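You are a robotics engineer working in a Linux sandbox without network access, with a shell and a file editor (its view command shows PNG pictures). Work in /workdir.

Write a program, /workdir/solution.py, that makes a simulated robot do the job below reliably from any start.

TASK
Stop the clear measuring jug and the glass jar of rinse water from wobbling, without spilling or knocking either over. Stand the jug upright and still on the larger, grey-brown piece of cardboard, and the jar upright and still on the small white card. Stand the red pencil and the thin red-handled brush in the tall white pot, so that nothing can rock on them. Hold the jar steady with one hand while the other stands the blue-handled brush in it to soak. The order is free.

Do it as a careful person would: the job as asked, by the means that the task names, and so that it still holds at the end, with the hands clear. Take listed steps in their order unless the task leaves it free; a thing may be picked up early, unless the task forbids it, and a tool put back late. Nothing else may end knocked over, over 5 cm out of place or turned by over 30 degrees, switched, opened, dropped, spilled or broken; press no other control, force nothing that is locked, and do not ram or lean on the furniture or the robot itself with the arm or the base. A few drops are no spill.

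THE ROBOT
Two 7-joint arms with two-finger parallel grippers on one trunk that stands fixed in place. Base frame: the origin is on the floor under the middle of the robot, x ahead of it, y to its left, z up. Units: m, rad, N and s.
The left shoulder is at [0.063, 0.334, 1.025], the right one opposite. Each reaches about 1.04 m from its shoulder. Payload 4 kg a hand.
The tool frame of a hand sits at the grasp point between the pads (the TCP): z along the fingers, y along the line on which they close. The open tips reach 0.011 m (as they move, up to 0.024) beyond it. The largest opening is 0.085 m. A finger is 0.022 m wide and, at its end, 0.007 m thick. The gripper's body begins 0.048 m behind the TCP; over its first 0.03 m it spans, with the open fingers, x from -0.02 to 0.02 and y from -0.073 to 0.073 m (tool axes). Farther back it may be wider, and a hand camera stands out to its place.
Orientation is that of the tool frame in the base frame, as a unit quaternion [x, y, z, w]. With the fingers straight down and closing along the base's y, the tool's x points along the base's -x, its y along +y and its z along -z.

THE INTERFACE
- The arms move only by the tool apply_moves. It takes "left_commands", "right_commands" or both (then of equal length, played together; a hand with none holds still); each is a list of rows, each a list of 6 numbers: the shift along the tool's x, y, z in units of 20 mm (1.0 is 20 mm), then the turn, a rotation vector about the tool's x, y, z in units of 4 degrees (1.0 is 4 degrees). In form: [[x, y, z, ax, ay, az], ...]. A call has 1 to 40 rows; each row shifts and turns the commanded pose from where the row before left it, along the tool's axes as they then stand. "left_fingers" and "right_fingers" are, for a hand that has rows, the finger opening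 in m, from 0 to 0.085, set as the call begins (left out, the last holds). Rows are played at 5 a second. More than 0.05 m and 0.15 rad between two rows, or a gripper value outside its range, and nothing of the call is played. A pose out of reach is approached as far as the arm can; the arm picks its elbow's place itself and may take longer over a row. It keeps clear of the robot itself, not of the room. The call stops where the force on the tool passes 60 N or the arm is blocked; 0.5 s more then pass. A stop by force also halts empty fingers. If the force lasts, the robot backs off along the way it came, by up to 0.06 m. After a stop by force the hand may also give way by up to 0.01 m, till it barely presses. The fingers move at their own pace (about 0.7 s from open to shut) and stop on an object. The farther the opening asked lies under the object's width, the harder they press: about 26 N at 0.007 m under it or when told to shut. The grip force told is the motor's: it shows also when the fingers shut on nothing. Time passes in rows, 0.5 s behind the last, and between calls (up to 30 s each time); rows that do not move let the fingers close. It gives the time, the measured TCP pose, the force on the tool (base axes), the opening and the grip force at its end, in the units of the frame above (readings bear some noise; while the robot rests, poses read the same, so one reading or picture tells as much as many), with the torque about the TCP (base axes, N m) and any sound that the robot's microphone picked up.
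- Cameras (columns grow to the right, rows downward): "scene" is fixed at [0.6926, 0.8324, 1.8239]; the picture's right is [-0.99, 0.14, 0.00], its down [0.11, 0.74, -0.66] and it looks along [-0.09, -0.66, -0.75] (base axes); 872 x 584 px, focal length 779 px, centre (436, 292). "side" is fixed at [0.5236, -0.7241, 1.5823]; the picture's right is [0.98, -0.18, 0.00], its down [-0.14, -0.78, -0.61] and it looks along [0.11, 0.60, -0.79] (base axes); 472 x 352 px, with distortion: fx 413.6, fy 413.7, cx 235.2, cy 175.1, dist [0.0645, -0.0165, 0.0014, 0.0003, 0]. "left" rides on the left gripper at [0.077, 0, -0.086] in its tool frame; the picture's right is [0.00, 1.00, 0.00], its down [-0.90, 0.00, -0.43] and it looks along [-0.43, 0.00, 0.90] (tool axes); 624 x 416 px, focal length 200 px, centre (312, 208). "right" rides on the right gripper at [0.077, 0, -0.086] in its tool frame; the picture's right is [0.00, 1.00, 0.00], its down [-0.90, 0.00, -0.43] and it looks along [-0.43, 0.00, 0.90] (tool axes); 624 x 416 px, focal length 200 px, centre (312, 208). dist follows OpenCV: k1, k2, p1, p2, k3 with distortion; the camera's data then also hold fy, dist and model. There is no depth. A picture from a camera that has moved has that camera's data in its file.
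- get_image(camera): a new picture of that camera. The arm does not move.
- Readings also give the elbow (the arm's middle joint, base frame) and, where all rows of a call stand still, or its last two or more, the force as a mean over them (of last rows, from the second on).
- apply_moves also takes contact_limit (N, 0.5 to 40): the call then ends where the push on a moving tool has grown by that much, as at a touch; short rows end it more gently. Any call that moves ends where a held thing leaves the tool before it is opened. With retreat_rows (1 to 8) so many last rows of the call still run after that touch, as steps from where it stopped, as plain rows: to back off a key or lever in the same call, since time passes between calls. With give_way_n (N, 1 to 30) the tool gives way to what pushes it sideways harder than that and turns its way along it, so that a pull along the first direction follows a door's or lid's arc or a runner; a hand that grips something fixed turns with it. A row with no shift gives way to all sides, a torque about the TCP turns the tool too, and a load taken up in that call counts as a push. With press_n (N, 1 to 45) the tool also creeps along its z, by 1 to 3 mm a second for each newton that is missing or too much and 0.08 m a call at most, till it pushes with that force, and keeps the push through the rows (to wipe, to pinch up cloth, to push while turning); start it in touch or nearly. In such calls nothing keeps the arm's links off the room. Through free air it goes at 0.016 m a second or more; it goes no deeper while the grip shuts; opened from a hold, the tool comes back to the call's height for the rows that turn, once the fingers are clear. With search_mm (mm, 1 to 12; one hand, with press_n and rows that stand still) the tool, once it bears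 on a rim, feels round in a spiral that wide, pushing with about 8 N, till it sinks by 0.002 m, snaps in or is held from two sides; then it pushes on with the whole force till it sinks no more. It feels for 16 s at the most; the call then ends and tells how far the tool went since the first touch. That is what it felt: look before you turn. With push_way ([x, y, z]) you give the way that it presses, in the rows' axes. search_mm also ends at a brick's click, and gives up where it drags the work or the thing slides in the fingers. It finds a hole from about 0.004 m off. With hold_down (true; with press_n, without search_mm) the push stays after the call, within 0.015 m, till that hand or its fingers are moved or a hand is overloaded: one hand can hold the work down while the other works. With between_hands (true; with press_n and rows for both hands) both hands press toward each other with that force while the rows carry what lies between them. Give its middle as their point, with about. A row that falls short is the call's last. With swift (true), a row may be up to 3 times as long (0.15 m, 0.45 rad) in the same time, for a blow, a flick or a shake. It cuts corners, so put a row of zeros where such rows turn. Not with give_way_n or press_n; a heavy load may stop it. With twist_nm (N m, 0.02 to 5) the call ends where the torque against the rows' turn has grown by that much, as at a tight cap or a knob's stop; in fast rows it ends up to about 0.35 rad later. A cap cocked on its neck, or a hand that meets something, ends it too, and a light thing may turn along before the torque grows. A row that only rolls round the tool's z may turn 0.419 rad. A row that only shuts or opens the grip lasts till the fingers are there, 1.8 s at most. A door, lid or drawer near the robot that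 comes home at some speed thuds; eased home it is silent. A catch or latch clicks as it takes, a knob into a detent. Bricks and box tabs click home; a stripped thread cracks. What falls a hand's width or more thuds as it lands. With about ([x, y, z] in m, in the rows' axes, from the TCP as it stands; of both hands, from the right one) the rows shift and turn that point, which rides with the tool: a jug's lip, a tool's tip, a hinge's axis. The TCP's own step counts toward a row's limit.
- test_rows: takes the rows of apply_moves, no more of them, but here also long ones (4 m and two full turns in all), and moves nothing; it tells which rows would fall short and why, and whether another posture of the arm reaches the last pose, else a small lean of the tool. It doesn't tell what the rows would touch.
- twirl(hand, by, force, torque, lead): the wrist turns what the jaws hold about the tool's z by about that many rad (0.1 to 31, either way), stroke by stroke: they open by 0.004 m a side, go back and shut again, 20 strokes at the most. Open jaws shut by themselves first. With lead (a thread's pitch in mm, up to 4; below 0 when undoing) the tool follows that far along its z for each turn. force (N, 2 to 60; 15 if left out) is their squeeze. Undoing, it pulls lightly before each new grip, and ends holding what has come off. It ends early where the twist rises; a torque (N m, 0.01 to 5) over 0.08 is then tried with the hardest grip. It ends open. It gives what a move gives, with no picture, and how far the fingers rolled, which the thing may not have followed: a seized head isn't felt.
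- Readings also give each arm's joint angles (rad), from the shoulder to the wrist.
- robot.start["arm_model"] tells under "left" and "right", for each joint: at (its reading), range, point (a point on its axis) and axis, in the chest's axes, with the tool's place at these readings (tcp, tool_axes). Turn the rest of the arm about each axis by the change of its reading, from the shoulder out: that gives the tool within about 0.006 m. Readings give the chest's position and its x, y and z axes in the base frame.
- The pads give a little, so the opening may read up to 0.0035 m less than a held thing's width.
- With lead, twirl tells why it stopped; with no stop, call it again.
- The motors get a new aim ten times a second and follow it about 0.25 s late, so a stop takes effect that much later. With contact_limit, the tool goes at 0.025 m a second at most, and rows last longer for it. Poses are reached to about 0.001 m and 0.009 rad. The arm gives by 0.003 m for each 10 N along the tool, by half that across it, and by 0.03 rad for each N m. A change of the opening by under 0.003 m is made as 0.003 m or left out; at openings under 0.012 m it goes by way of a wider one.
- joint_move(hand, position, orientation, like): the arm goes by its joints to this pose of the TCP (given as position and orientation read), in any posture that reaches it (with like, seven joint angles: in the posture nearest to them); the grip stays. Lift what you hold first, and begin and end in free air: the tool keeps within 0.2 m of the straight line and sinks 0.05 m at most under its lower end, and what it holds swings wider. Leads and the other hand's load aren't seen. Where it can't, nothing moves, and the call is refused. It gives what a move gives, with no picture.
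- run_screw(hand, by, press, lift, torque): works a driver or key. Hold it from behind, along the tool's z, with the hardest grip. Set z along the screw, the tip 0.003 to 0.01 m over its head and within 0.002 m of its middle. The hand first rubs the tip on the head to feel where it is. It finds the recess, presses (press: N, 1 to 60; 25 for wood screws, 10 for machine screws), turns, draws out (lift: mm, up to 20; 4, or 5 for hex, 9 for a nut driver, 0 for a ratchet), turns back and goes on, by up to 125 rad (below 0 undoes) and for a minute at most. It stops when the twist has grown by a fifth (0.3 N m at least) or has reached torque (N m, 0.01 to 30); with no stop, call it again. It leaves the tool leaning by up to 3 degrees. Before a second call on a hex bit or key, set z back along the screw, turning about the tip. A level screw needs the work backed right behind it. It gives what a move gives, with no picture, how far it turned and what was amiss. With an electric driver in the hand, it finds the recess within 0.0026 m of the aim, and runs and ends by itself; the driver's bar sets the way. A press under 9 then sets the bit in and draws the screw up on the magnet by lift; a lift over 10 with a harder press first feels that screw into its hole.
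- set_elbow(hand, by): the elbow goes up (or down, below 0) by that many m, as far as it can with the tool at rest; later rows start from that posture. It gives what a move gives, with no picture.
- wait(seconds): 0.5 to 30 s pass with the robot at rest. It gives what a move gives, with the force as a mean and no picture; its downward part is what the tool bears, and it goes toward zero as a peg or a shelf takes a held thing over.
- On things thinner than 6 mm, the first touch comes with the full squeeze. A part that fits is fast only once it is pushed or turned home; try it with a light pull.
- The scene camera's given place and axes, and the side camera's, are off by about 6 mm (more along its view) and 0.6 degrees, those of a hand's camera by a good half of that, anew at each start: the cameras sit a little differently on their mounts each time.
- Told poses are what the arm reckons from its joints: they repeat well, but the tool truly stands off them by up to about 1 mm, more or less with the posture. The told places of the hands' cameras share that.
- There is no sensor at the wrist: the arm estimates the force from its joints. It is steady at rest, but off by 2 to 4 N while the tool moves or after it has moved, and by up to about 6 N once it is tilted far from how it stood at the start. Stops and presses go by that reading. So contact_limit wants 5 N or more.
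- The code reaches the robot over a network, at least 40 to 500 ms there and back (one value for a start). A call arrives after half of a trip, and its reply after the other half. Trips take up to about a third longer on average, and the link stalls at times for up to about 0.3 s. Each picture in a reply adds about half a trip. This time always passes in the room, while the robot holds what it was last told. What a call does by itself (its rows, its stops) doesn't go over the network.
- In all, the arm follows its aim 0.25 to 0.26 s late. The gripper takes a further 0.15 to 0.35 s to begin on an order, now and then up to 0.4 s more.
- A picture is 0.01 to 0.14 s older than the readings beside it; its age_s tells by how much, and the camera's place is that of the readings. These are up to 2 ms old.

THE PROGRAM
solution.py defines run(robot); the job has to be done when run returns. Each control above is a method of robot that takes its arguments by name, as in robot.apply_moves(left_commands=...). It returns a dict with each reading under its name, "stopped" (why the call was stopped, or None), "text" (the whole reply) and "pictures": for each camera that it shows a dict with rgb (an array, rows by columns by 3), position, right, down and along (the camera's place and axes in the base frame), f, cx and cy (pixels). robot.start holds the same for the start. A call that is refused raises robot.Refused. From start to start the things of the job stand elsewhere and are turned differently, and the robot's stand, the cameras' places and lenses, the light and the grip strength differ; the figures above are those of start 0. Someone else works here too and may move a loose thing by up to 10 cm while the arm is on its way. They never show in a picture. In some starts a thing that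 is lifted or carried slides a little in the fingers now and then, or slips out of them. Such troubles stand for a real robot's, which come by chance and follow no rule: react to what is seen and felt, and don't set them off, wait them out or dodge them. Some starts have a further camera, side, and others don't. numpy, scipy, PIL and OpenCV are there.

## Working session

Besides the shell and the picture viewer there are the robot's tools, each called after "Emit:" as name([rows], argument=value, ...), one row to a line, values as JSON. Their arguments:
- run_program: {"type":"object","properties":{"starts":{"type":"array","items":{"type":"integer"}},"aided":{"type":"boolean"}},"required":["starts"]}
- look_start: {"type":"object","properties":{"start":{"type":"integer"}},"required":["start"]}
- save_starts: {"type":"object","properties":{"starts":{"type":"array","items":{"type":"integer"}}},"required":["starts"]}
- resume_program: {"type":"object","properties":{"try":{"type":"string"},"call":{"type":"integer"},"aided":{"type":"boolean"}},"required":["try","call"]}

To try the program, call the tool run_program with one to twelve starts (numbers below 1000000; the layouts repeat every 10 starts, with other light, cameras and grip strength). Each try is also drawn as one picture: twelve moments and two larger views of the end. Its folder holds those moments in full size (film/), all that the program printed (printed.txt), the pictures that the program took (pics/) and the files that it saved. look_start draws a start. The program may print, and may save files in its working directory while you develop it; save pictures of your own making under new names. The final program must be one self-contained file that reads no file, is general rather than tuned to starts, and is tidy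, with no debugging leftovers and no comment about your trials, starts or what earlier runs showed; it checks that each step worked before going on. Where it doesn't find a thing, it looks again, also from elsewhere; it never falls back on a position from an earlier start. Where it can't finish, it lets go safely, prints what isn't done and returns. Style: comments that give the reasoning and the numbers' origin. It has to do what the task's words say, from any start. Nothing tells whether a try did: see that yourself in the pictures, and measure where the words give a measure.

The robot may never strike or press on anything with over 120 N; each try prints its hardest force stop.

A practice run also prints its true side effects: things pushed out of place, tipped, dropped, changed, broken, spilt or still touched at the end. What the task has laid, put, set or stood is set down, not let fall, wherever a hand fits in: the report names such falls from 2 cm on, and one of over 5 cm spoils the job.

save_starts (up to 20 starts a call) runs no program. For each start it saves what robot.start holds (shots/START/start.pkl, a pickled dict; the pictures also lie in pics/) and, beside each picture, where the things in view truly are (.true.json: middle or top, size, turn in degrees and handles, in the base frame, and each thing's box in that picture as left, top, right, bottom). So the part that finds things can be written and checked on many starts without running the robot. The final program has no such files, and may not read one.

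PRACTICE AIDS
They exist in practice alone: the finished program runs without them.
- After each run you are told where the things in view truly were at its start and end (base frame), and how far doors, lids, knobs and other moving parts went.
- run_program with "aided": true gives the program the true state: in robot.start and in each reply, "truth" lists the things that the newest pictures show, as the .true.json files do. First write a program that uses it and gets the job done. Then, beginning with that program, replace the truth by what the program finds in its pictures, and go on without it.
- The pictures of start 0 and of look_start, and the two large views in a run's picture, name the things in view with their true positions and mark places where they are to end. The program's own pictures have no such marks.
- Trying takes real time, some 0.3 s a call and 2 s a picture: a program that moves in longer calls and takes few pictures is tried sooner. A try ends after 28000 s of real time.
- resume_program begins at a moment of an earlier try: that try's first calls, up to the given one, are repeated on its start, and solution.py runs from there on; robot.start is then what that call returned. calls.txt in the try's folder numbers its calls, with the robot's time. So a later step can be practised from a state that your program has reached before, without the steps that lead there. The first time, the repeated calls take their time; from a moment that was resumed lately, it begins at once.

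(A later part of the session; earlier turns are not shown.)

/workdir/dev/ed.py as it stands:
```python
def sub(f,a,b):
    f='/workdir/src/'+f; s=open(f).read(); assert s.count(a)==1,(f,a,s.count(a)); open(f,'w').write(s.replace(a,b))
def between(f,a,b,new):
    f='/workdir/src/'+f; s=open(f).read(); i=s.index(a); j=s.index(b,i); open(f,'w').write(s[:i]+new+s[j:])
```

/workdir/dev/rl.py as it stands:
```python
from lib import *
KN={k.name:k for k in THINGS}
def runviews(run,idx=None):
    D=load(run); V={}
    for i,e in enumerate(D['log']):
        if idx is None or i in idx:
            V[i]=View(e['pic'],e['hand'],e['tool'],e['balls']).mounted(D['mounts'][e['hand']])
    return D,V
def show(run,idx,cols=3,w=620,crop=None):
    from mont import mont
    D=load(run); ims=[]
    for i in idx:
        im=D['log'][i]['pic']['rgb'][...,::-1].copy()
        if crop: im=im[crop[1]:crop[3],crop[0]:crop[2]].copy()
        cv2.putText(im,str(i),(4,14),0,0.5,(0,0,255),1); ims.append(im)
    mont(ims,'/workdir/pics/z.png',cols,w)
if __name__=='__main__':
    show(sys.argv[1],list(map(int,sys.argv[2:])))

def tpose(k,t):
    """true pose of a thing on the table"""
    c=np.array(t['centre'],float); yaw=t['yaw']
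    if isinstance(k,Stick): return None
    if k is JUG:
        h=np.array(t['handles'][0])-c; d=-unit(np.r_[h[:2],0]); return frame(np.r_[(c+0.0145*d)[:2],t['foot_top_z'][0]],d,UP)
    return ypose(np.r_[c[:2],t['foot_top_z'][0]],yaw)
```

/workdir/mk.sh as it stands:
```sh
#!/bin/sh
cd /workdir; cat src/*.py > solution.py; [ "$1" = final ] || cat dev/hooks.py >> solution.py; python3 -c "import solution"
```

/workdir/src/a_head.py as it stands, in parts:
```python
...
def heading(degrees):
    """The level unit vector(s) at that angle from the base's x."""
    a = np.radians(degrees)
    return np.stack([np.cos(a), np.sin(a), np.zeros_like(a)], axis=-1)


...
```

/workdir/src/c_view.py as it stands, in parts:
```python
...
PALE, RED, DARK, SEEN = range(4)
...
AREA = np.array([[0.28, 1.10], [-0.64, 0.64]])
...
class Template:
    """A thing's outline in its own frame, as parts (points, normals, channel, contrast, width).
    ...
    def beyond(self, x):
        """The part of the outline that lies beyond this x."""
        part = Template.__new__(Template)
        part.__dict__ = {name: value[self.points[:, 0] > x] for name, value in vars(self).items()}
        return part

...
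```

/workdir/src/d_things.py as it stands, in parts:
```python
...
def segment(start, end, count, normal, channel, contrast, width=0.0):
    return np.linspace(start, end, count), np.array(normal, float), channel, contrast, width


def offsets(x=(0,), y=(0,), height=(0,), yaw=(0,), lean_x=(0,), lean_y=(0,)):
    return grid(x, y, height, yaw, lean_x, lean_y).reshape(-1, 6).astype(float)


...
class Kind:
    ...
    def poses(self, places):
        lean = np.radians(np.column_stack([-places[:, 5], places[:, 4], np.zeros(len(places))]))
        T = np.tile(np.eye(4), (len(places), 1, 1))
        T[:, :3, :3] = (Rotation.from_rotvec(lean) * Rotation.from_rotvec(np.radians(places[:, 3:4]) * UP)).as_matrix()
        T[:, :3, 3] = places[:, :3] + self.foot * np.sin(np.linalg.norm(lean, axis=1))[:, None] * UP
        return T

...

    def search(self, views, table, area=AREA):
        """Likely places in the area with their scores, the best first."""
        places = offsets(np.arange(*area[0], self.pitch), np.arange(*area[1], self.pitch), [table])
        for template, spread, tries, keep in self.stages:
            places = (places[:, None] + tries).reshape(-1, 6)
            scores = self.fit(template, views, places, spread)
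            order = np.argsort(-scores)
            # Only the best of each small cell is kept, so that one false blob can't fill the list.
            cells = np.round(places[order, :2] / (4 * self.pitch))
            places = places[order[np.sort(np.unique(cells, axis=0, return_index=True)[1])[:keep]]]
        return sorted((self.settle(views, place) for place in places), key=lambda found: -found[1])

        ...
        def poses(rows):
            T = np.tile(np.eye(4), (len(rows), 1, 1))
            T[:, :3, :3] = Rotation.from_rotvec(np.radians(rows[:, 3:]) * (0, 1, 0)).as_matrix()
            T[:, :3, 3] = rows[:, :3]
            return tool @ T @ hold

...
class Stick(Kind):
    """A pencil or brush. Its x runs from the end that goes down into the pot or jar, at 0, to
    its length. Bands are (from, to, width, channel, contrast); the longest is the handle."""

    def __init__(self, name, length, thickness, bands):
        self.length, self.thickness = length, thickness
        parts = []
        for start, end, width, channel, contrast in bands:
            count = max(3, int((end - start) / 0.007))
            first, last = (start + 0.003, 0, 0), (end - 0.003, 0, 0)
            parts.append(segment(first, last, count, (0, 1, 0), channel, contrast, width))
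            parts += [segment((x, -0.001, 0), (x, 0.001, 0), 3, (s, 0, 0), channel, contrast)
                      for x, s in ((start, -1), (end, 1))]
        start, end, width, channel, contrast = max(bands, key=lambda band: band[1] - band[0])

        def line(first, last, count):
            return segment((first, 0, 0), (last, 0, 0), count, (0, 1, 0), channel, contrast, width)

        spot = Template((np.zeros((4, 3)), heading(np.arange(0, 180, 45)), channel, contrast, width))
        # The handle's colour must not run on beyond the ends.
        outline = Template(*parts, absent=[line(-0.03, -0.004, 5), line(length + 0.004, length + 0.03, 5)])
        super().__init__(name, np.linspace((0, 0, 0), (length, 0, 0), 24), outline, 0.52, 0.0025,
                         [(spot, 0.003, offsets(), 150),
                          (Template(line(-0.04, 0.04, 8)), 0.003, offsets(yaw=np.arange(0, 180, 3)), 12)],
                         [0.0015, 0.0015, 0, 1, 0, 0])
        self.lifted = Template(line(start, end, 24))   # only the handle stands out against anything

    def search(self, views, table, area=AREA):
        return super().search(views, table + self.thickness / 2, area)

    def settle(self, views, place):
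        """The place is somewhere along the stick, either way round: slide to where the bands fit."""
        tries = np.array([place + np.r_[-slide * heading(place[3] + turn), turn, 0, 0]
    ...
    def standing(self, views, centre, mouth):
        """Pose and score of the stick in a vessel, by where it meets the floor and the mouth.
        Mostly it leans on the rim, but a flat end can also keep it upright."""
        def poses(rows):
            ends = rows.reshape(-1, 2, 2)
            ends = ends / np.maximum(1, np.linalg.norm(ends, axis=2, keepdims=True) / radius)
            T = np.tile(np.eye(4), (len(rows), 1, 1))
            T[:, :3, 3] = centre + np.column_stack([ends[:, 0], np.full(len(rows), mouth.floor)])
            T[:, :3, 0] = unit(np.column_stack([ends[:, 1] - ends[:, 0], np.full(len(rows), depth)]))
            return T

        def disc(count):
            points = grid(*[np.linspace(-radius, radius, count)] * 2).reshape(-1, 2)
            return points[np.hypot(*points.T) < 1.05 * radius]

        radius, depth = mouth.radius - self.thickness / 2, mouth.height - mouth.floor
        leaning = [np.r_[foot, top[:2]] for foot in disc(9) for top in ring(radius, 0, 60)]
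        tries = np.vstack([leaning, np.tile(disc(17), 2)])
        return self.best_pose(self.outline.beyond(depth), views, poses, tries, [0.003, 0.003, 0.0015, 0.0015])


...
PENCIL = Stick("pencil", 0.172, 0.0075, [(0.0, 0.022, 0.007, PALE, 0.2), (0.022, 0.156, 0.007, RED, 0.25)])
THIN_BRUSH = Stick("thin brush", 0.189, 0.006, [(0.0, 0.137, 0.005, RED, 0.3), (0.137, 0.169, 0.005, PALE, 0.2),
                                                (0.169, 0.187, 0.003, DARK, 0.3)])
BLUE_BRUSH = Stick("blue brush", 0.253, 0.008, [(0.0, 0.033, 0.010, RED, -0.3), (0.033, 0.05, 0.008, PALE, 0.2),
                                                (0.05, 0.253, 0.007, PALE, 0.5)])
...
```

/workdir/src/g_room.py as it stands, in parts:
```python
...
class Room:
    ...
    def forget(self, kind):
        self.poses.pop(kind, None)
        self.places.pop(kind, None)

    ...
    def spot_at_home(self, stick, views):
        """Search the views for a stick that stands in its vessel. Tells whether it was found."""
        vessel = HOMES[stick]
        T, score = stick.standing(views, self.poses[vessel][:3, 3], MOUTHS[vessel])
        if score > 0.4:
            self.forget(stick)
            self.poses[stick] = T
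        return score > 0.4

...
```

```bash
cd /workdir; cat src/h_job.py
```

```text
# ---------------------------------------------------------------- the job

# Vessels travel this low: one that slides 2 cm in the fingers still clears the sticks, and
# one that slips out lands upright.
CARRY = 0.03
# How far they go between two looks. The jug can't reach the table without leaving the fingers,
# which stops the arm; the jar can, and must not be dragged far enough to push a thing away.
LEGS = {JUG: 0.15, JAR: 0.04}
JAR_GRIP = 0.056        # over the jar's foot: as low as leaves the palm 5 mm clear of the lip
STICK_OPENING = 0.026   # leaves 9 mm on either side of a stick
MOVED = 0.015           # a thing seen farther than this from where it was has been moved

# Where a stick is pinched, from its lower end, best first. The fingers have to stay above the
# pot's rim, or above the camera of the hand that holds the jar.
PINCHES = {BLUE_BRUSH: (0.205, 0.19, 0.22, 0.175), PENCIL: (0.143, 0.149, 0.137), THIN_BRUSH: (0.143, 0.149, 0.137)}
# What the opening reads on each thing: its width, less up to 3.5 mm that the pads give.
WIDTHS = {JUG: (0.001, 0.009), JAR: (0.052, 0.068), **{stick: (0.0008, 0.012) for stick in HOMES}}

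# How a stick goes into its vessel: the Plan of its arm, and for the other arm the options to
# look on and the Plan to steady the vessel, if any.
Insertion = namedtuple("Insertion", "cost plan looks steady")


def approach(tool):
    """The direction from which a hand comes to a grasp: between straight above, which leaves
    the things alone, and along the fingers, which keeps them in the camera's view."""
    return unit(UP - tool[:3, 2])


def upright(T, position, turn=0.0):
    """A vessel's pose stood upright at that position and turned about its axis."""
    return frame(position, heading(bearing(T[:, 0]) + turn), UP)


def jug_grips():
    """(cost, tool pose in the jug's frame): a pinch of the wall that fills the pads, away from
    spout and handle."""
    slope, depth = (JUG_RIM - JUG_FOOT) / JUG_HEIGHT, 0.016
    for angle, side, turn in itertools.product(range(60, 136, 15), (1, -1), (90, -90)):
        out = heading(side * angle)
        pinch = out * (JUG_RIM - 0.001 - depth * slope) + UP * (JUG_HEIGHT - depth)
        yield abs(angle - 90) / 300, frame(pinch, heading(side * angle + turn), -UP - slope * out)


def jar_grips(azimuths, pitches):
    """(cost, tool pose in the jar's frame): round the jar. The first pitch is liked best."""
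    for azimuth, pitch in itertools.product(azimuths, pitches):
        yield abs(pitch - pitches[0]) / 200, aimed(UP * JAR_GRIP, azimuth, pitch)


class Job:
    def __init__(self, robot):
        self.room = Room(robot)

    # -- taking and letting go

    def close_in(self, arm, kind, grasp, way, stations):
        """From the first station on, come nearer to a grasp along the way and look again at
        each station. Gives the corrected grasp, or None if the thing has been moved."""
        room = self.room
        grip = np.linalg.inv(room.poses[kind]) @ grasp
        for distance in stations:
            if distance != stations[0] and arm.feel(shifted(grasp, distance * way)):
                raise Setback(f"something is in the way to the {kind.name}")
            if not room.spot(kind, [room.look(arm)]):
                raise Setback(f"the {kind.name} is not where it was")
            planned, grasp = grasp, room.poses[kind] @ grip
            shift, turn = gap(planned, grasp)
            if shift > MOVED or turn > 0.2:
                arm.move(shifted(planned, stations[0] * way))
                return None
        return grasp

    def reach_for(self, kind, options, opening, stations, arms):
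        """Bring a hand to the last station before the best grasp. Gives the arm and the grasp."""
        room = self.room
        for _ in range(4):
            plan = room.reach(f"take the {kind.name}", list(options()), opening, arms, kind)
            room.go(room.other(plan.arm), PARKED)
            grasp = self.close_in(plan.arm, kind, plan.path[1], approach(plan.path[1]), stations)
            if grasp is not None:
                return plan.arm, grasp
        raise Setback(f"the {kind.name} keeps being moved")

    def grip(self, arm, kind):
        if not WIDTHS[kind][0] < arm.fingers(0) < WIDTHS[kind][1]:
            raise Setback(f"the {arm.name} hand has missed the {kind.name}")
        arm.held, arm.hold = kind, np.linalg.inv(arm.pose) @ self.room.poses[kind]
        self.room.forget(kind)

    def holds(self, arm):
        return WIDTHS[arm.held][0] < arm.opening < WIDTHS[arm.held][1]

    def check_grip(self, arm):
        if not self.holds(arm):
            raise Setback(f"the {arm.held.name} has slipped out")

    def leave(self, arm):
        """Note what the hand had as resting on the table below it."""
        kind, T = arm.held, arm.pose @ arm.hold
        height = self.room.table + (kind.thickness / 2 if kind in HOMES else 0)
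        self.room.put(kind, np.array([*T[:2, 3], height, bearing(T[:, 0]) * (kind is not JAR), 0, 0]))
        arm.held = None

    def set_down(self, arm, opening):
        """Lower what the hand holds until it touches the table, let go and draw back."""
        height = transform(arm.pose @ arm.hold, arm.held.body)[:, 2].min() - self.room.table
        if not arm.feel(shifted(arm.pose, -UP * (height + 0.025)), 0.008):
            raise Setback(f"the {arm.held.name} has not touched down")
        self.leave(arm)
        self.withdraw(arm, opening)

    def withdraw(self, arm, opening):
        arm.fingers(opening)
        arm.move(shifted(arm.pose, 0.12 * approach(arm.pose)))
        arm.fingers(OPEN)

    # -- the jug and the jar

    def on_base(self, vessel):
        """Upright, with its middle within 1 cm of the card's long axis and 2 cm of its middle."""
        room, base = self.room, BASES[vessel]
        if vessel not in room.places or base not in room.places:
            return False
        along, across = np.abs(np.linalg.inv(room.poses[base]) @ room.poses[vessel][:, 3])[:2]
        return along < 0.02 and across < 0.01 and np.hypot(*room.places[vessel][4:]) < 3.5

    def sticks_in(self, vessel):
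        return [stick for stick, home in HOMES.items() if home is vessel and self.room.is_home(stick)]

    def move_vessel(self, vessel):
        room, base = self.room, BASES[vessel]
        # At the last station the fingertips are about 1 cm above the rim.
        opening, stations = (0.04, (0.11, 0.045)) if vessel is JUG else (OPEN, (0.14, 0.06))
        for stick in HOMES:
            if stick in room.places and cKDTree(room.points(stick)).query(room.middle(base))[0] < vessel.foot + 0.008:
                self.lay_down(self.pick(stick, dict.fromkeys(room.arms, 0)))
                room.park()

        def options():
            start = room.poses[vessel]
            for cost, grip in jug_grips() if vessel is JUG else jar_grips(range(0, 360, 10), (60, 75, 45, 35, 25)):
                for turn in range(-45, 46, 15):
                    here, there = start @ grip, upright(start, room.middle(base), turn) @ grip
                    above, beyond = (shifted(T, stations[0] * approach(T)) for T in (here, there))
                    yield Option(cost + abs(turn) / 300, [above, here, above, beyond, there])

        arm, grasp = self.reach_for(vessel, options, opening, stations, dict.fromkeys(room.arms, 0))
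        if opening < OPEN:
            arm.fingers(opening)
        if arm.feel(grasp):
            raise Setback(f"the hand has met the {vessel.name} too early")
        self.grip(arm, vessel)
        for stick in self.sticks_in(vessel):   # rides along, and is looked for again later
            room.forget(stick)
        start, first_hold = arm.pose @ arm.hold, arm.hold
        self.bring(arm, upright(start, np.r_[start[:2, 3], room.table + CARRY]), first_hold, 0.02)
        for _ in range(3):
            goal = room.middle(base)
            for T in self.carrying_way(arm, goal, opening):
                view = self.bring(arm, T, first_hold, 0.06)
            # If the vessel hides the card, that has not been moved far.
            if not room.spot(base, [view]) or np.linalg.norm(room.middle(base) - goal) < MOVED:
                break
        self.set_down(arm, opening)
        self.confirm(vessel, arm)

    def bring(self, arm, T, first_hold, speed):
        """Bring the held vessel to a pose, and make up for it if it is seen to slide on the way.
        Changes under 8 mm and 6 degrees are within the camera's error. Gives the last view."""
        for _ in range(3):
            arm.move(T @ np.linalg.inv(arm.hold), speed)
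            self.check_grip(arm)
            view = self.room.look(arm)
            hold, score = arm.held.in_hand(view.unmasked(), arm.pose, arm.hold)
            shift, turn = gap(*(H @ pose(arm.held.body.mean(axis=0)) for H in (hold, arm.hold)))
            if score < 0.7 * arm.held.sure or (shift < 0.008 and turn < 0.1):
                return view
            arm.hold, speed = hold, 0.02
            if abs(hold[2, 3] - first_hold[2, 3]) > 0.022:
                break
        raise Setback(f"the {arm.held.name} slides through the fingers")

    def carrying_way(self, arm, goal, opening):
        """Poses of the held vessel that take it low over the table to above the goal: round
        whatever stands between, and over it only if there is no other way."""
        start, grip = arm.pose @ arm.hold, np.linalg.inv(arm.hold)
        here, load, options = start[:3, 3], load_points(arm.held, arm.hold), []
        across = heading(bearing(goal - here) + 90)
        for turn, aside, share, height in itertools.product(
                range(-45, 46, 15), np.arange(-4, 5) * 0.03, (0.2, 0.5, 0.8), (CARRY, 0.13)):
            via = here + share * (goal - here) + aside * across
            stops = [(here, CARRY, 0), (here, height, 0), (via, height, share),
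                     (goal, height, 1), (goal, CARRY, 1), (goal, 0, 1)]
            path = [upright(start, np.r_[point[:2], self.room.table + z], part * turn) @ grip
                    for point, z, part in stops]
            path.append(shifted(path[-1], 0.12 * approach(path[-1])))
            options.append(Option(abs(turn) / 300 + abs(aside) + 3 * (height > CARRY), path, load))
        plan = self.room.plan(f"carry the {arm.held.name}", options, opening, {arm: 0}, stay=True)
        path = [T @ arm.hold for T in plan.path]
        legs = [(a, b, int(np.ceil(gap(a, b)[0] / LEGS[arm.held]))) for a, b in zip(path, path[1:5])]
        return [blend(a, b, step / count) for a, b, count in legs for step in range(1, count + 1)]

    # -- the sticks

    def pick(self, stick, arms):
        """Pinch a lying stick from straight above and lift it. Gives the arm. The camera is to
        be on the side of the upper end; any other pinch is a makeshift to get it into the open."""
        room, hover = self.room, 0.065
        pinches = [(0.1 * rank, along, 1) for rank, along in enumerate(PINCHES[stick])]
        pinches += [(2 + 5 * abs(along - stick.length / 2), along, side)
                    for along in np.arange(0.03, stick.length - 0.025, 0.015) for side in (1, -1)]

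        def options():
            T = room.poses[stick]
            for cost, along, side in pinches:
                point = np.r_[(T[:3, 3] + along * T[:3, 0])[:2], room.table + finger_reach(STICK_OPENING)]
                grasp = frame(point, side * T[:3, 0], -UP)
                yield Option(cost, [shifted(grasp, hover * UP), grasp])

        arm, grasp = self.reach_for(stick, options, STICK_OPENING, (hover,), arms)
        arm.fingers(STICK_OPENING)
        # The table's height is seen to 2 mm, but a stick needs it to 1 mm: the tips feel for it.
        if (arm.feel(shifted(grasp, 0.011 * UP)) or not arm.feel(shifted(grasp, -0.012 * UP), 0.006)
                or arm.pose[2, 3] > grasp[2, 3] + 0.006):
            raise Setback(f"the fingers have not found the table beside the {stick.name}")
        arm.move(shifted(arm.pose, 0.001 * UP))
        self.grip(arm, stick)
        arm.hold = frame(arm.hold[:3, 3] * (1, 0, 1), arm.hold[:3, 0] * (1, 0, 0), UP)   # the pads centre and align it
        arm.move(shifted(arm.pose, hover * UP), 0.04)
        self.check_grip(arm)
        return arm

    def lay_down(self, arm):
        """Lay the stick in the hand on an open spot of the table."""
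        room, stick = self.room, arm.held
        things = np.vstack([room.points(kind) for kind in room.poses])[:, :2]
        taken, between = cKDTree(np.vstack([things, room.clutter[:, :2]])), Delaunay(things)
        grip, load, options = np.linalg.inv(arm.hold), load_points(stick, arm.hold), []
        spots = plane(room.table + stick.thickness / 2, 0.03).reshape(-1, 3)
        for point, yaw in itertools.product(spots, range(0, 360, 30)):
            T = frame(point, heading(yaw), -UP)
            line = transform(T, stick.body)[:, :2]
            free = taken.query(line)[0]
            # What lies between things that stand on the table is table too.
            if free.min() > 0.02 and (between.find_simplex(line) >= 0).all():
                cost = 20 * max(0, 0.1 - free[-8:].min()) + 10 * max(0, 0.05 - free.min())
                cost += np.dot(gap(arm.pose, T @ grip), (1, 0.1))
                options.append(Option(cost, [shifted(T @ grip, 0.07 * UP), T @ grip], load))
        plan = room.reach(f"lay the {stick.name} down", options, STICK_OPENING, {arm: 0})
        arm.move(shifted(plan.path[1], 0.02 * UP))
        self.set_down(arm, STICK_OPENING)

    def insertions(self, stick, hold, azimuths, leans, toward=None):
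        """Options to stand a held stick in its vessel, the hand pointing to one of the azimuths.
        The stick leans towards that bearing, or else away from the hand, about as it will rest.
        Its end comes over the mouth, through it and to the floor; the hand draws back. Going in
        beside the middle passes a stick that stands there."""
        centre, mouth = self.room.poses[HOMES[stick]][:3, 3], MOUTHS[HOMES[stick]]
        grip, load, options = np.linalg.inv(hold), load_points(stick, hold), []
        for azimuth, lean, aside in itertools.product(azimuths, leans, (0, -0.011, 0.011)):
            way = heading(azimuth if toward is None else toward)
            axis = unit(UP + np.tan(np.radians(lean)) * way)
            T = frame(centre + aside * np.cross(UP, way), axis, np.cross(heading(azimuth + 90), axis))
            foot = UP * mouth.floor - way * np.tan(np.radians(lean)) * (mouth.height - mouth.floor) / 2
            rim = UP * mouth.height
            path = [shifted(T, by) @ grip for by in (rim + 0.045 * axis, rim - 0.015 * axis, foot)]
            options.append(Option(abs(lean - leans[0]) / 100 + 5 * abs(aside), path + [backed(path[-1], 0.06)], load))
        return options

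    def ways_in(self, arm, stick, hold):
        """Groups of options for the stick, each with the other arm's Plan to steady the vessel and
        the postures that this takes. Only the jar is steadied: the hand comes in low, best from
        the side of its own shoulder, and the brush leans away from it."""
        if HOMES[stick] is POT:
            for azimuth in range(0, 360, 30):
                yield self.insertions(stick, hold, (azimuth, azimuth + 15), (8, 0, 14)), None, []
            return
        helper, jar = self.room.other(arm), self.room.poses[JAR]
        round_jar = self.room.space(helper, JAR, [])
        for off in range(-75, 76, 15):
            azimuth = bearing(jar[:3, 3] - helper.points[1]) + off
            steady = round_jar.choose([Option(cost + abs(off) / 200, [backed(jar @ grip, 0.11), jar @ grip])
                                       for cost, grip in jar_grips([azimuth], (25, 33, 41, 50))], OPEN)
            if steady:
                gripping = helper.solve(steady.path[1][None], steady.posture[None], 30)[0][0]
                options = self.insertions(stick, hold, range(0, 360, 15), (22, 15), azimuth)
                yield options, steady, [steady.posture, gripping]

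    def plan_insertion(self, arm, stick, hold):
        """The best Insertion for this arm, or None if there is no room. The other hand has to see
        both the vessel and, about square to the pads, how the stick has swivelled in them."""
        room, found = self.room, []
        between = room.poses[HOMES[stick]][:3, 3] + UP * (MOUTHS[HOMES[stick]].height + 0.06)
        for options, steady, postures in self.ways_in(arm, stick, hold):
            if plan := room.space(arm, None, postures).choose(options, STICK_OPENING):
                looks = looks_at(between, (35, 50), lambda way: 2 * (1 - abs(way @ plan.path[0][:3, 1])) ** 2)
                if look := room.space(room.other(arm), None, [plan.posture]).choose(looks, OPEN):
                    found.append(Insertion(plan.cost + look.cost + (steady.cost if steady else 0), plan, looks, steady))
        return min(found, key=lambda insertion: insertion.cost, default=None)

    def insert(self, arm):
        """Stand the held stick in its vessel. Tells whether it could; if not, the stick is still
        in the hand, above the vessel, and more is known for the next try."""
        room, helper, stick, vessel = self.room, self.room.other(arm), arm.held, HOMES[arm.held]
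        room.go(helper, PARKED)
        insertion = self.plan_insertion(arm, stick, arm.hold)
        if not insertion:
            raise Setback(f"there is no room to stand the {stick.name} in the {vessel.name}")
        _, plan, looks, steady = insertion
        centre = room.poses[vessel][:3, 3]
        way = [shifted(T @ arm.hold, -centre) for T in plan.path[:3]]   # of the stick, from the vessel's foot
        room.travel(arm, plan.posture)

        view = room.look_from(helper, looks)
        self.check_grip(arm)
        hold, score = stick.in_hand(view, arm.pose, arm.hold)
        if score < 0.4 or not room.spot(vessel, [view]):
            raise Setback(f"the {stick.name} and the {vessel.name} are not both seen")
        if vessel is JAR and not self.on_base(JAR):
            raise Setback("the jar is off its card")
        arm.hold = hold
        shift, turn = gap(shifted(way[2], room.poses[vessel][:3, 3]) @ np.linalg.inv(hold), plan.path[2])
        if shift > MOVED or turn > 0.12:
            return False
        if not steady:
            return self.lower(arm, way)

        room.travel(helper, steady.posture)
        grasp = shifted(steady.path[1], room.poses[JAR][:3, 3] - centre)
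        grasp = self.close_in(helper, JAR, grasp, -grasp[:3, 2], (0.11, 0.065))
        if grasp is None:
            return False
        try:
            if helper.feel(grasp) or not WIDTHS[JAR][0] < helper.fingers(0) < WIDTHS[JAR][1]:
                raise Setback(f"the {helper.name} hand has missed the jar")
            return self.lower(arm, way)
        finally:
            helper.fingers(OPEN)
            helper.move(backed(helper.pose, 0.11))

    def lower(self, arm, way):
        """Lower the stick until it touches the vessel's floor, and let go. Tells whether it went
        in. It may have slid down by 3.5 cm, all that stands above the pads; at an earlier touch
        it is drawn out again, and so it is if the pot has been moved meanwhile."""
        room, stick, vessel = self.room, arm.held, HOMES[arm.held]
        target = room.poses[vessel]
        above, inside, down = (shifted(T, target[:3, 3]) @ np.linalg.inv(arm.hold) for T in way)
        arm.move(above)
        touched = arm.feel(inside) or arm.feel(blend(down, inside, 0.035 / gap(down, inside)[0]))
        if vessel is POT:
            room.spot(POT, [room.look(room.other(arm))])
        if touched or gap(target, room.poses[vessel])[0] > MOVED:
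            self.check_grip(arm)
            arm.move(above, 0.04)
            return False
        arm.feel(shifted(down, -0.012 * UP), 0.01)
        # An early touch may also be a ledge of a stick that stands there: feel again beside it.
        aside = 0.007 * down[:3, 1] * np.copysign(1, (target[:3, 3] - down[:3, 3]) @ down[:3, 1])
        for step in (1, 2):
            if self.sticks_in(vessel) and arm.pose[2, 3] > down[2, 3] + 0.007:
                arm.feel(shifted(arm.pose, aside + 0.01 * UP))
                arm.feel(shifted(down, step * aside - 0.012 * UP), 0.01)
        room.poses[stick], arm.held = arm.pose @ arm.hold, None
        arm.fingers(STICK_OPENING)
        arm.move(backed(arm.pose, 0.06), 0.05)
        return True

    def stand(self, stick):
        room, vessel = self.room, HOMES[stick]
        usual_hold = pose([-PINCHES[stick][0], 0, 0.021])   # at the tips, which shut 24 mm beyond the TCP
        plans = {arm: self.plan_insertion(arm, stick, usual_hold) for arm in room.arms}
        if not any(plans.values()):
            raise Setback(f"there is no room to stand the {stick.name} in the {vessel.name}")
        arms = {arm: plan.cost if plan else 10 for arm, plan in plans.items()}
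        arm = self.pick(stick, arms)
        if not plans[arm] or arm.hold[0, 0] < 0 or -arm.hold[0, 3] < min(PINCHES[stick]) - 0.003:
            self.lay_down(arm)
            room.park()
            arm = self.pick(stick, arms)
        for _ in range(5):
            with contextlib.suppress(NoWay):
                if self.insert(arm):
                    break
        else:
            raise Setback(f"the {stick.name} does not go into the {vessel.name}")
        arm.fingers(OPEN)
        self.confirm(vessel)

    # -- the whole

    def confirm(self, vessel, arm=None):
        """See that a vessel stands where it should, with the sticks that were put into it."""
        room, sticks = self.room, self.sticks_in(vessel)

        def in_order(views):
            return (room.spot(vessel, views) and all([room.spot_at_home(stick, views) for stick in sticks])
                    and (vessel not in BASES or (room.spot(BASES[vessel], views) and self.on_base(vessel))))

        if not room.inspect(vessel, in_order, arm):
            raise Setback(f"the {vessel.name} is not seen as it was left")

    def done(self, kind):
        return self.on_base(kind) if kind in BASES else self.room.is_home(kind)

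    def ready(self, kind):
        """Whether the thing and its goal have been found, and no vessel is to come off it first."""
        first = {PENCIL: JUG, THIN_BRUSH: JAR, BLUE_BRUSH: JAR}.get(kind)
        return kind in self.room.places and GOALS[kind] in self.room.places and (first is None or self.done(first))

    def free_hand(self, arm):
        """After a setback: put down safely what the hand holds, and get it clear."""
        if arm.held and not self.holds(arm):
            self.leave(arm)
        if arm.held in HOMES:
            self.lay_down(arm)
        elif arm.held:
            self.set_down(arm, min(OPEN, arm.opening + 0.03))
        elif arm.pose[2, 3] < self.room.table + 0.18:
            with contextlib.suppress(Setback):
                self.withdraw(arm, min(OPEN, max(STICK_OPENING, arm.opening + 0.02)))
        arm.fingers(OPEN)
        self.room.go(arm, PARKED)

    def free_hands(self):
        """Each hand gets a second try, as the other may have been in its way."""
        arms = sorted(self.room.arms, key=lambda arm: arm.held is not None)
        for arm in arms + arms:
            try:
                if arm.held or gap(arm.pose, station_pose(arm, PARKED))[0] > 0.01:
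                    self.free_hand(arm)
            except Setback as setback:
                print(f"While freeing the {arm.name} hand: {setback}.")

    def work(self):
        """Do what is left, the step that has failed least first, and then look it all over.
        After any setback everything is looked for afresh."""
        room, failures = self.room, dict.fromkeys(GOALS, 0)
        for _ in range(10):
            kind = None
            try:
                room.survey()
                while todo := [k for k in GOALS if self.ready(k) and not self.done(k) and failures[k] < 5]:
                    kind = min(todo, key=failures.get)
                    (self.move_vessel if kind in BASES else self.stand)(kind)
                    room.park()
                kind = None
                if all(map(self.done, GOALS)):
                    for vessel in (JUG, POT, JAR):
                        self.confirm(vessel)
                    room.park()
                    return
            except Setback as setback:
                print(f"Setback: {setback}.")
                if kind:
                    failures[kind] += 1
                self.free_hands()


def run(robot):
    job = Job(robot)
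    job.work()
    for kind, goal in GOALS.items():
        if not job.done(kind):
            print(f"Not done: the {kind.name} is not seen standing {'on' if kind in BASES else 'in'} the {goal.name}.")
```

```bash
cd /workdir; cat dev/t_st3.py; echo ------; cat dev/t_st2.py; echo -----; cat dev/hooks.py; echo ----; cat dev/ed.py; cat sum.py; ls runs
```

```text
from t_st2 import *
def ln(a,b,n,ch,c,w): return segment((a,0,0),(b,0,0),n,(0,1,0),ch,c,w)
def end(x,s,ch,c,n=3): return segment((x,-.001,0),(x,.001,0),n,(s,0,0),ch,c)
k=THIN_BRUSH; O=k.outline
H=[ln(.120,.134,3,RED,.3,.005),end(.137,1,RED,.3)]; B=[ln(.172,.184,3,DARK,.3,.003),end(.169,-1,DARK,.3),end(.187,1,DARK,.3)]
VAR={'old':O,'nofer':Template(*H,*B),'abs':Template(*H,*B,absent=[ln(.142,.155,3,RED,.3,.005)]),
     'hair':Template(*H,ln(.170,.184,5,DARK,.3,.003),end(.189,1,DARK,.3),absent=[ln(.142,.155,3,RED,.3,.005)]),
     'both':Template(*H,ln(.14,.165,2,PALE,.2,.005),ln(.170,.184,5,DARK,.3,.003),end(.189,1,DARK,.3),end(.168,-1,DARK,.3))}
R={n:([],[]) for n in VAR}
for run,s,V,c,tr in dataset(sys.argv[1:]):
    t=tr[k.name]; inside=t['centre'][2]>0.8
    if t['centre'][2]>.86: continue
    for n,tp in VAR.items():
        k.outline=tp; T,sc=k.standing(V,c,MOUTHS[POT]); err=np.linalg.norm(transform(T,k.body).mean(0)-t['centre'])
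        R[n][int(inside)].append((sc,err))
for n,(o,i) in R.items(): print(n.ljust(6),'out',*[f'{s:.2f}' for s,e in sorted(o)[-5:]],'| in',*[f'{s:.2f}' for s,e in sorted(i)[:9]],'med',f'{np.median([s for s,e in i]):.2f}','maxerr',*[f'{e*1000:.0f}' for e in sorted(e for s,e in i)[-3:]],len(o),len(i))
------
from rl import *
import glob,re
def dataset(pats):
    for d in sorted(sum((glob.glob('/workdir/runs/'+p+'_*') for p in pats),[])):
        run=d.split('/')[-1]; S=[]
        for l in open(d+'/dev.txt'):
            m=re.match(r'\[\d+\] best_pose (thin brush|pencil) \[(\d+,[\d, ]*)\] ',l)
            if m: S.append(tuple(map(int,m[2].split(','))))
        S=list(dict.fromkeys(S)); S=[s for s in S if not any(len(t)>len(s) and t[0]==s[0] for t in S)][:4]
        D=load(run)
        for s in S:
            V=[View(e['pic'],e['hand'],e['tool'],e['balls']).mounted(D['mounts'][e['hand']]) for e in (D['log'][i] for i in s)]
            e=D['log'][s[-1]]; pl=POT.refine(V,e['places']['pot'])[0]
            yield run,s,V,pl[:3],e['truth']
if __name__=='__main__':
    for run,s,V,c,tr in dataset(sys.argv[1:]):
        out=[]
        for k in (PENCIL,THIN_BRUSH):
            t=tr[k.name]; inside=t['centre'][2]>0.8
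            T,sc=k.standing(V,c,MOUTHS[POT]); err=np.linalg.norm(transform(T,k.body).mean(0)-t['centre'])
            each=[k.match(k.outline.beyond(.119),v,T[None],0)[0] for v in V]
            out.append(f"{'IN ' if inside else 'out'} {sc:.2f} e{min(err*1000,99):2.0f} "+','.join(f'{x:.1f}' for x in each).ljust(17))
        print(run[1:3]+run[9:].rjust(4),str(s[0]).rjust(3),*out,flush=True)
-----


# ======== development hooks ========
import pickle, time, traceback
_run = run
_LOG = []; _T0 = time.time(); _TR = {}; _ALL = {}; _WAS = {}
_NM = {'measuring jug':JUG,'cardboard test panel':CARDBOARD,'white name card':CARD,'rinse jar':JAR,'brush pot':POT,'pencil':PENCIL,'round paint brush':THIN_BRUSH,'flat paint brush':BLUE_BRUSH}
_OUT = open('dev.txt', 'w')
_N = [0]
def _p(*a):
    _OUT.write(f"[{_N[0]}] " + ' '.join(str(x) for x in a) + '\n'); _OUT.flush()
_print = print
_SB = [0]; _MAXSB = 5
def print(*a):
    _p('PRINT', *a); _print(*a)
    if str(a[0]).startswith('Setback'):
        _SB[0] += 1
        if _SB[0] >= _MAXSB: raise RuntimeError('dev abort')
def _j(v): return ','.join(f'{x:.0f}' for x in v)
def _held(rep, h):
    for a in (_R[0].arms if _R else []):
        t = _TR.get(a.held)
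        if a.name == h and t:
            T = pose(rep[h + '_position'], Rotation.from_quat(rep[h + '_orientation']).as_matrix())
            return ['HELD', np.round(transform(np.linalg.inv(T), np.array([t['centre']]))[0] * 1000).astype(int).tolist(), t.get('tilt'), t.get('foot_top_z', [0])[0]]
    return []
class _Rob:
    def __init__(s, r): s.r = r; s.start = r.start; s.Refused = r.Refused; s.take(r.start)
    def take(s, rep):
        for t in rep.get('truth') or []:
            k = _NM.get(t['name']); old = _ALL.get(t['name']); _ALL[t['name']] = t
            if k: _TR[k] = t
            held = _R and any(a.held is k for a in _R[0].arms) and k
            if old and not held and not _WAS.get(t['name']) and np.linalg.norm(np.subtract(old['centre'], t['centre'])) > 0.006:
                _p('MOVED', t['name'], old['centre'], t['centre'], old.get('yaw'), t.get('yaw'))
            _WAS[t['name']] = held
    def __getattr__(s, n):
        f = getattr(s.r, n)
        def g(**k):
            _N[0] += 1
            rep = f(**k); s.take(rep)
            h = k.get('hand') or k.get('camera') or ('left' if 'left_commands' in k else 'right')
            if n != 'get_image' and n != 'test_rows':
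                _p(n[:5], h[0], f"t={rep['time_s']:.0f}", 'lim' if 'contact_limit' in k else '', _j(np.array(rep[h + '_position']) * 1000), 'F', _j(rep[h + '_contact_force']),
                   'w', rep[h + '_width'], *(['q', _j(np.array(rep[h + '_joint angles']) * 10)] if n[0] == 'j' else []), (rep['stopped'] or '').replace('the force on the tool changed by as much as was asked', 'TOUCH'), *[f'{kk}={v}' for kk, v in rep.items() if 'sound' in kk or 'hear' in kk], *_held(rep, h))
            return rep
        return g
_view = Room.view
def _v(self, arm, picture):
    v = _view(self, arm, picture); v.idx = len(_LOG)
    _LOG.append(dict(pic=picture, hand=arm.name, tool=arm.pose, balls=v.balls, truth={k.name: t for k, t in _TR.items()}, call=_N[0],
                     poses={k.name: T for k, T in self.poses.items()}, places={k.name: T for k, T in self.places.items()},
                     held={a.name: (a.held.name, a.hold, a.pose) for a in self.arms if a.held}))
    _p('view', v.idx, arm.name)
    return v
Room.view = _v
def _err(k, T):
    t = _TR.get(k)
    if t is None: return ''
    c = transform(T, np.array([[k.length / 2, 0, 0] if isinstance(k, Stick) else [-0.015, 0, .0725] if k is JUG else [0, 0, 0]]))[0]
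    return f"err {np.round((c - t['centre'])[:3 if isinstance(k, Stick) else 2] * 1000, 1).tolist()} tilt {t.get('tilt')}"
_search = Kind.search
def _s(self, views, table, area=AREA):
    r = _search(self, views, table, area)
    if self is not GLASS:
        far = [sc for p, sc in r if np.linalg.norm(p[:2] - r[0][0][:2]) > .04]
        _p('search', self.name, [v.idx for v in views], f"{r[0][1]:.2f}/{max(far, default=0):.2f}")
    return r
Kind.search = _s
_spot = Room.spot
def _sp(self, kind, views, *a, **k):
    r = _spot(self, kind, views, *a, **k)
    _p('spot', kind.name, r, *((np.round(self.places[kind], 3).tolist(), _err(kind, self.poses[kind])) if r else ()))
    return r
Room.spot = _sp
_bp = Kind.best_pose
def _a(self, t, views, *a, **k):
    r = _bp(self, t, views, *a, **k); _p('best_pose', self.name, [v.idx for v in views], f'{r[1]:.2f}', np.round(r[0][:3, 0 if self in HOMES else 2], 2).tolist(), 'z', round(r[0][2, 3], 3), _err(self, r[0])); return r
Kind.best_pose = _a
_ref = Kind.refine
def _rf(self, views, place):
    r = _ref(self, views, place)
    import sys
    if sys._getframe(1).f_code.co_name == 'lower': _p('potcheck', f'{r[1]:.2f}', np.round((r[0] - place)[:2] * 1000))
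    return r
Kind.refine = _rf
_choose = Space.choose
def _c(self, options, *a, **k):
    t = time.process_time(); r = _choose(self, options, *a, **k)
    if r and self.arm.held is None and len(options) < 10 or not r and len(options) < 200 and len(options) != 96: return r
    _p('choose', self.arm.name, len(options), f'{time.process_time() - t:.1f}s', r and (float(round(r.cost, 2)), 'az', round(bearing(r.path[-1][:3, 2] + r.path[-1][:3, 0])), 'pitch', round(np.degrees(np.arcsin(-np.clip(r.path[-1][2, 2], -1, 1)))), np.round(r.posture, 1).tolist()))
    return r
Space.choose = _c
_init = Room.__init__
_R = []
def _i(self, robot): _init(self, robot); _R.append(self)
Room.__init__ = _i
def run(robot):
    try: _run(_Rob(robot))
    except Exception: print(traceback.format_exc()[-700:])
    finally:
        r = _R[0]; _p('real', round(time.time() - _T0), 'cpu', round(time.process_time()))
        pickle.dump(dict(log=_LOG, mounts=r.mounts, table=r.table, clutter=r.clutter, start={k: v for k, v in robot.start.items() if k != 'pictures'}), open('log.pkl', 'wb'))
_survey = Room.survey
def _sv(self):
    if self.surveys >= 6 or (self.surveys >= _SB[0] + 2): raise RuntimeError('dev abort surveys')
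    _survey(self)
Room.survey = _sv
----
def sub(f,a,b):
    f='/workdir/src/'+f; s=open(f).read(); assert s.count(a)==1,(f,a,s.count(a)); open(f,'w').write(s.replace(a,b))
def between(f,a,b,new):
    f='/workdir/src/'+f; s=open(f).read(); i=s.index(a); j=s.index(b,i); open(f,'w').write(s[:i]+new+s[j:])
import sys,re,glob
for d in sorted(glob.glob(f'/workdir/runs/{sys.argv[1]}_*')):
    L=open(d+'/dev.txt').read().splitlines(); out=[]; prev=None
    for l in L:
        if 'MOVED' in l and 'brush' not in l and 'pencil' not in l or 'PRINT' in l or 'sound' in l and 'None' not in l: out.append(l[:150])
        elif 'MOVED' in l:
            z=re.findall(r'\[([-\d.]+), ([-\d.]+), ([-\d.]+)\]',l)
            if float(z[0][2])<0.77: out.append(l[:150])
        m=re.search(r'^(\[\d+\]).*HELD \[(-?\d+), (-?\d+), (-?\d+)\] (\S+)',l)
        if m:
            h=[int(x) for x in m.groups()[1:4]]
            if prev and max(abs(a-b) for a,b in zip(h,prev))>3: out.append(f'{m[1]} SLIDE {prev}->{h} tilt {m[5]}')
            prev=h
        elif ' w 0.08' in l and 'apply' in l or ' w 0.02' in l and 'apply' in l or ' w 0.04' in l and 'apply' in l: prev=None
    print(d.split('/')[-1],L[-1][:40]); print(''.join('   '+o.replace(', ',',')+'\n' for o in out),end='')
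002_start0
003_start0
004_start4
005_start4
006_start0
006_start1
006_start2
006_start3
006_start4
006_start5
006_start6
006_start7
006_start8
006_start9
007_start0
008_start0
008_start3
008_start8
008_start9
009_start0
009_start3
009_start8
009_start9
010_start11
010_start12
010_start14
010_start15
010_start16
010_start17
010_start18
010_start29
011_start20
011_start21
011_start22
011_start23
011_start24
011_start25
011_start26
011_start27
012_start24
013_start30
013_start31
013_start32
013_start33
013_start35
013_start37
013_start38
013_start39
014_start100
014_start101
014_start102
014_start103
014_start104
014_start105
014_start106
014_start107
014_start108
014_start109
015_start101
015_start103
015_start104
015_start109
016_start40
016_start41
016_start42
016_start43
016_start44
016_start45
016_start46
016_start47
016_start48
016_start49
```

```bash
cd /workdir/dev; cat > e1.py <<'EOF'
from ed import *
sub('d_things.py','''def offsets(x=(0,)''','''def stripe(start, end, count, channel, contrast, width):
    """A line along x."""
    return segment((start, 0, 0), (end, 0, 0), count, (0, 1, 0), channel, contrast, width)


def stripe_end(x, outward, channel, contrast):
    return segment((x, -0.001, 0), (x, 0.001, 0), 3, (outward, 0, 0), channel, contrast)


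def offsets(x=(0,)''')
between('d_things.py','''    """A pencil or brush. Its x runs''','''    def search(self, views, table, area=AREA):
        return super().search''','''    """A pencil or brush. Its x runs from the end that goes down into the pot or jar, at 0, to
    its length. Bands are (from, to, width, channel, contrast); the longest is the handle. The
    head is what it is known by in its vessel, if the bands won't do there."""

    def __init__(self, name, length, thickness, bands, head=None):
        self.length, self.thickness = length, thickness
        parts = []
        for start, end, width, channel, contrast in bands:
            count = max(3, int((end - start) / 0.007))
            parts += [stripe(start + 0.003, end - 0.003, count, channel, contrast, width),
                      stripe_end(start, -1, channel, contrast), stripe_end(end, 1, channel, contrast)]
        start, end, width, channel, contrast = max(bands, key=lambda band: band[1] - band[0])
        line = functools.partial(stripe, channel=channel, contrast=contrast, width=width)
        spot = Template((np.zeros((4, 3)), heading(np.arange(0, 180, 45)), channel, contrast, width))
        # The handle's colour must not run on beyond the ends.
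        outline = Template(*parts, absent=[line(-0.03, -0.004, 5), line(length + 0.004, length + 0.03, 5)])
        super().__init__(name, np.linspace((0, 0, 0), (length, 0, 0), 24), outline, 0.52, 0.0025,
                         [(spot, 0.003, offsets(), 150),
                          (Template(line(-0.04, 0.04, 8)), 0.003, offsets(yaw=np.arange(0, 180, 3)), 12)],
                         [0.0015, 0.0015, 0, 1, 0, 0])
        self.lifted = Template(line(start, end, 24))   # only the handle stands out against anything
        self.head = head or outline

''')
sub('d_things.py','self.outline.beyond(depth), views','self.head.beyond(depth), views')
between('d_things.py','THIN_BRUSH = Stick(','BLUE_BRUSH = Stick(','''# Against the white pot the brush's ferrule doesn't show. Its head is then known by the dark
# hairs, and by the red ending sooner than the pencil's.
THIN_BRUSH = Stick("thin brush", 0.189, 0.006, [(0.0, 0.137, 0.005, RED, 0.3), (0.137, 0.169, 0.005, PALE, 0.2),
                                                (0.169, 0.187, 0.003, DARK, 0.3)],
                   Template(stripe(0.12, 0.134, 3, RED, 0.3, 0.005), stripe_end(0.137, 1, RED, 0.3),
                            stripe(0.17, 0.184, 5, DARK, 0.3, 0.003), stripe_end(0.189, 1, DARK, 0.3),
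                            absent=[stripe(0.142, 0.155, 3, RED, 0.3, 0.005)]))
''')
sub('g_room.py','''        if score > 0.4:
            self.forget(stick)
            self.poses[stick] = T
        return score > 0.4''','''        if score > stick.sure:
            self.forget(stick)
            self.poses[stick] = T
        return score > stick.sure''')
EOF
python3 e1.py; cd ..; ./mk.sh; cd dev; cat rl.py; (time python3 t_st2.py 013 016) 2>&1 | tail -80
```

```text
from lib import *
KN={k.name:k for k in THINGS}
def runviews(run,idx=None):
    D=load(run); V={}
    for i,e in enumerate(D['log']):
        if idx is None or i in idx:
            V[i]=View(e['pic'],e['hand'],e['tool'],e['balls']).mounted(D['mounts'][e['hand']])
    return D,V
def show(run,idx,cols=3,w=620,crop=None):
    from mont import mont
    D=load(run); ims=[]
    for i in idx:
        im=D['log'][i]['pic']['rgb'][...,::-1].copy()
        if crop: im=im[crop[1]:crop[3],crop[0]:crop[2]].copy()
        cv2.putText(im,str(i),(4,14),0,0.5,(0,0,255),1); ims.append(im)
    mont(ims,'/workdir/pics/z.png',cols,w)
if __name__=='__main__':
    show(sys.argv[1],list(map(int,sys.argv[2:])))

def tpose(k,t):
    """true pose of a thing on the table"""
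    c=np.array(t['centre'],float); yaw=t['yaw']
    if isinstance(k,Stick): return None
    if k is JUG:
        h=np.array(t['handles'][0])-c; d=-unit(np.r_[h[:2],0]); return frame(np.r_[(c+0.0145*d)[:2],t['foot_top_z'][0]],d,UP)
    return ypose(np.r_[c[:2],t['foot_top_z'][0]],yaw)
13  30  27 out 0.43 e99 0.4,0.4           IN  0.84 e 4 0.6,0.7          
13  30  32 IN  0.71 e10 0.7,0.7           IN  0.83 e 4 0.7,0.7          
13  30  42 IN  0.70 e 7 0.7,0.7           IN  0.84 e 4 0.6,0.7          
13  31  28 out 0.44 e99 0.4,0.4           IN  0.63 e 3 0.4,0.5          
13  31  33 IN  0.88 e 4 0.9,0.6,0.9       IN  0.62 e 3 0.2,0.5,0.3      
13  31  44 IN  0.89 e 5 0.9,0.0,0.9       IN  0.64 e 3 0.3,0.4,0.4      
13  32  34 out 0.44 e99 0.5,0.4           IN  0.83 e 3 0.6,0.8          
13  32  39 IN  0.81 e 9 0.8,0.8           IN  0.69 e 4 0.6,0.5          
13  32  49 IN  0.78 e14 0.8,0.8           IN  0.71 e 2 0.5,0.6          
13  33  29 out 0.55 e99 0.6,0.6           IN  0.75 e 5 0.5,0.4          
13  33  34 IN  0.87 e 8 0.9,0.9           IN  0.78 e 5 0.5,0.5          
13  33  44 IN  0.86 e10 0.9,0.9           IN  0.73 e 5 0.5,0.4          
13  35  29 out 0.38 e99 0.4,0.4           IN  0.82 e 5 0.7,0.6          
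13  35  34 IN  0.82 e 4 0.7,0.8,0.8       IN  0.83 e 6 0.8,-0.1,0.8     
13  35  45 IN  0.80 e 5 0.8,0.8           IN  0.71 e 6 0.7,0.5          
13  37  28 out 0.59 e99 0.6,-0.0,0.6      IN  0.89 e 8 0.8,0.1,0.8      
13  37  34 IN  0.83 e 5 0.8,0.8           IN  0.68 e 5 0.4,0.2          
13  37  44 IN  0.83 e 4 0.9,0.8           IN  0.68 e 5 0.5,0.2          
13  38  29 out 0.41 e99 0.4,0.4           IN  0.80 e 3 0.5,0.7          
13  38  34 IN  0.60 e 6 0.6,0.6           IN  0.75 e 3 0.4,0.6          
13  38  44 IN  0.53 e 6 0.5,0.5           IN  0.71 e 3 0.4,0.5          
13  39  39 IN  0.83 e 9 0.8,0.9           out 0.37 e99 0.3,0.1          
13  39  50 IN  0.87 e10 0.9,0.9           IN  0.73 e 4 0.4,0.4          
13  39  54 IN  0.87 e 9 0.9,0.9           IN  0.74 e 3 0.4,0.4          
16  40  33 out 0.41 e99 0.4,0.4           IN  0.77 e 2 0.7,0.4          
16  40  38 IN  0.70 e 6 0.9,0.7           IN  0.77 e 3 0.7,0.6          
16  40  48 IN  0.72 e 8 0.8,0.7           IN  0.74 e 3 0.6,0.6          
16  41  34 IN  0.86 e 2 0.9,0.9,0.7,0.8   out 0.28 e99 -0.1,0.1,0.0,0.0 
16  41  46 IN  0.86 e 3 0.9,0.9,0.8,0.7   out 0.27 e99 0.1,0.3,0.1,-0.1 
16  41  62 IN  0.85 e 3 0.9,0.9,-0.2,0.3  IN  0.87 e 3 0.8,0.1,0.8,0.1  
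16  41  74 IN  0.85 e 3 0.9,0.9,-0.1,0.2  IN  0.86 e 4 0.1,0.8,0.8,0.1  
16  42  38 out 0.38 e99 0.4,0.4           IN  0.75 e 3 0.7,0.4          
16  42  43 IN  0.78 e 7 0.8,0.8           IN  0.75 e 5 0.6,0.5          
16  42  53 IN  0.76 e 7 0.8,0.8           IN  0.77 e 3 0.6,0.4          
16  43  37 out 0.41 e99 0.5,0.4           IN  0.77 e 2 0.4,0.6          
16  43  48 out 0.40 e99 0.4,0.4           IN  0.78 e 2 0.4,0.6          
16  43  60 IN  0.86 e 5 0.9,0.9           IN  0.77 e 2 0.4,0.7          
16  43  64 IN  0.86 e 5 0.9,0.9           IN  0.75 e 2 0.4,0.7          
16  44  37 out 0.40 e99 0.4,0.4           IN  0.76 e 3 0.6,0.4          
16  44  42 IN  0.71 e 7 0.7,0.7           IN  0.69 e 5 0.7,0.5          
16  44  52 IN  0.77 e11 0.8,0.8           IN  0.69 e 7 0.6,0.6          
16  45  33 out 0.39 e99 0.4,0.4           IN  0.71 e 3 0.7,0.4          
16  45  38 IN  0.68 e11 0.7,0.7           IN  0.71 e 3 0.7,0.4          
16  45  48 IN  0.68 e 6 0.7,0.7           IN  0.75 e 3 0.7,0.4          
16  46  41 IN  0.85 e 5 0.8,0.8           out 0.33 e99 0.1,0.0          
16  46  60 IN  0.84 e 6 0.8,0.8           out 0.32 e99 0.0,0.1          
16  46  65 IN  0.85 e 2 0.9,0.8,0.8       IN  0.70 e 5 0.3,0.5,-0.0     
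16  46  70 IN  0.86 e 0 0.9,0.8,0.9       IN  0.68 e 6 0.3,0.5,-0.2     
16  47  34 out 0.43 e99 0.4,0.4           IN  0.82 e 5 0.7,0.5          
16  47  39 IN  0.88 e 7 0.9,0.9           IN  0.83 e 4 0.7,0.5          
16  47  49 IN  0.87 e 4 0.9,0.9           IN  0.82 e 5 0.7,0.6          
16  48  45 IN  0.86 e 6 -0.1,0.9,0.9      out 0.27 e99 -0.0,0.0,-0.1    
16  48  57 IN  0.84 e 8 0.8,-0.4,-0.0,0.8 IN  0.42 e45 -0.1,-0.1,-0.2,0.3
16  48  71 IN  0.84 e 8 0.8,0.9,0.7,0.6   IN  0.42 e44 -0.1,-0.1,-0.2,0.3
16  48  75 IN  0.84 e 5 0.8,0.8           IN  0.31 e20 0.4,0.3          
16  49  37 out 0.32 e99 0.3,0.4           IN  0.80 e 6 0.6,0.7          
16  49  42 IN  0.89 e 2 0.9,0.9,0.8       IN  0.86 e 8 0.6,0.1,0.6      
16  49  53 IN  0.89 e 2 0.9,0.9           IN  0.68 e 7 0.6,0.6          

real	0m23.294s
user	0m35.754s
sys	0m0.753s
```

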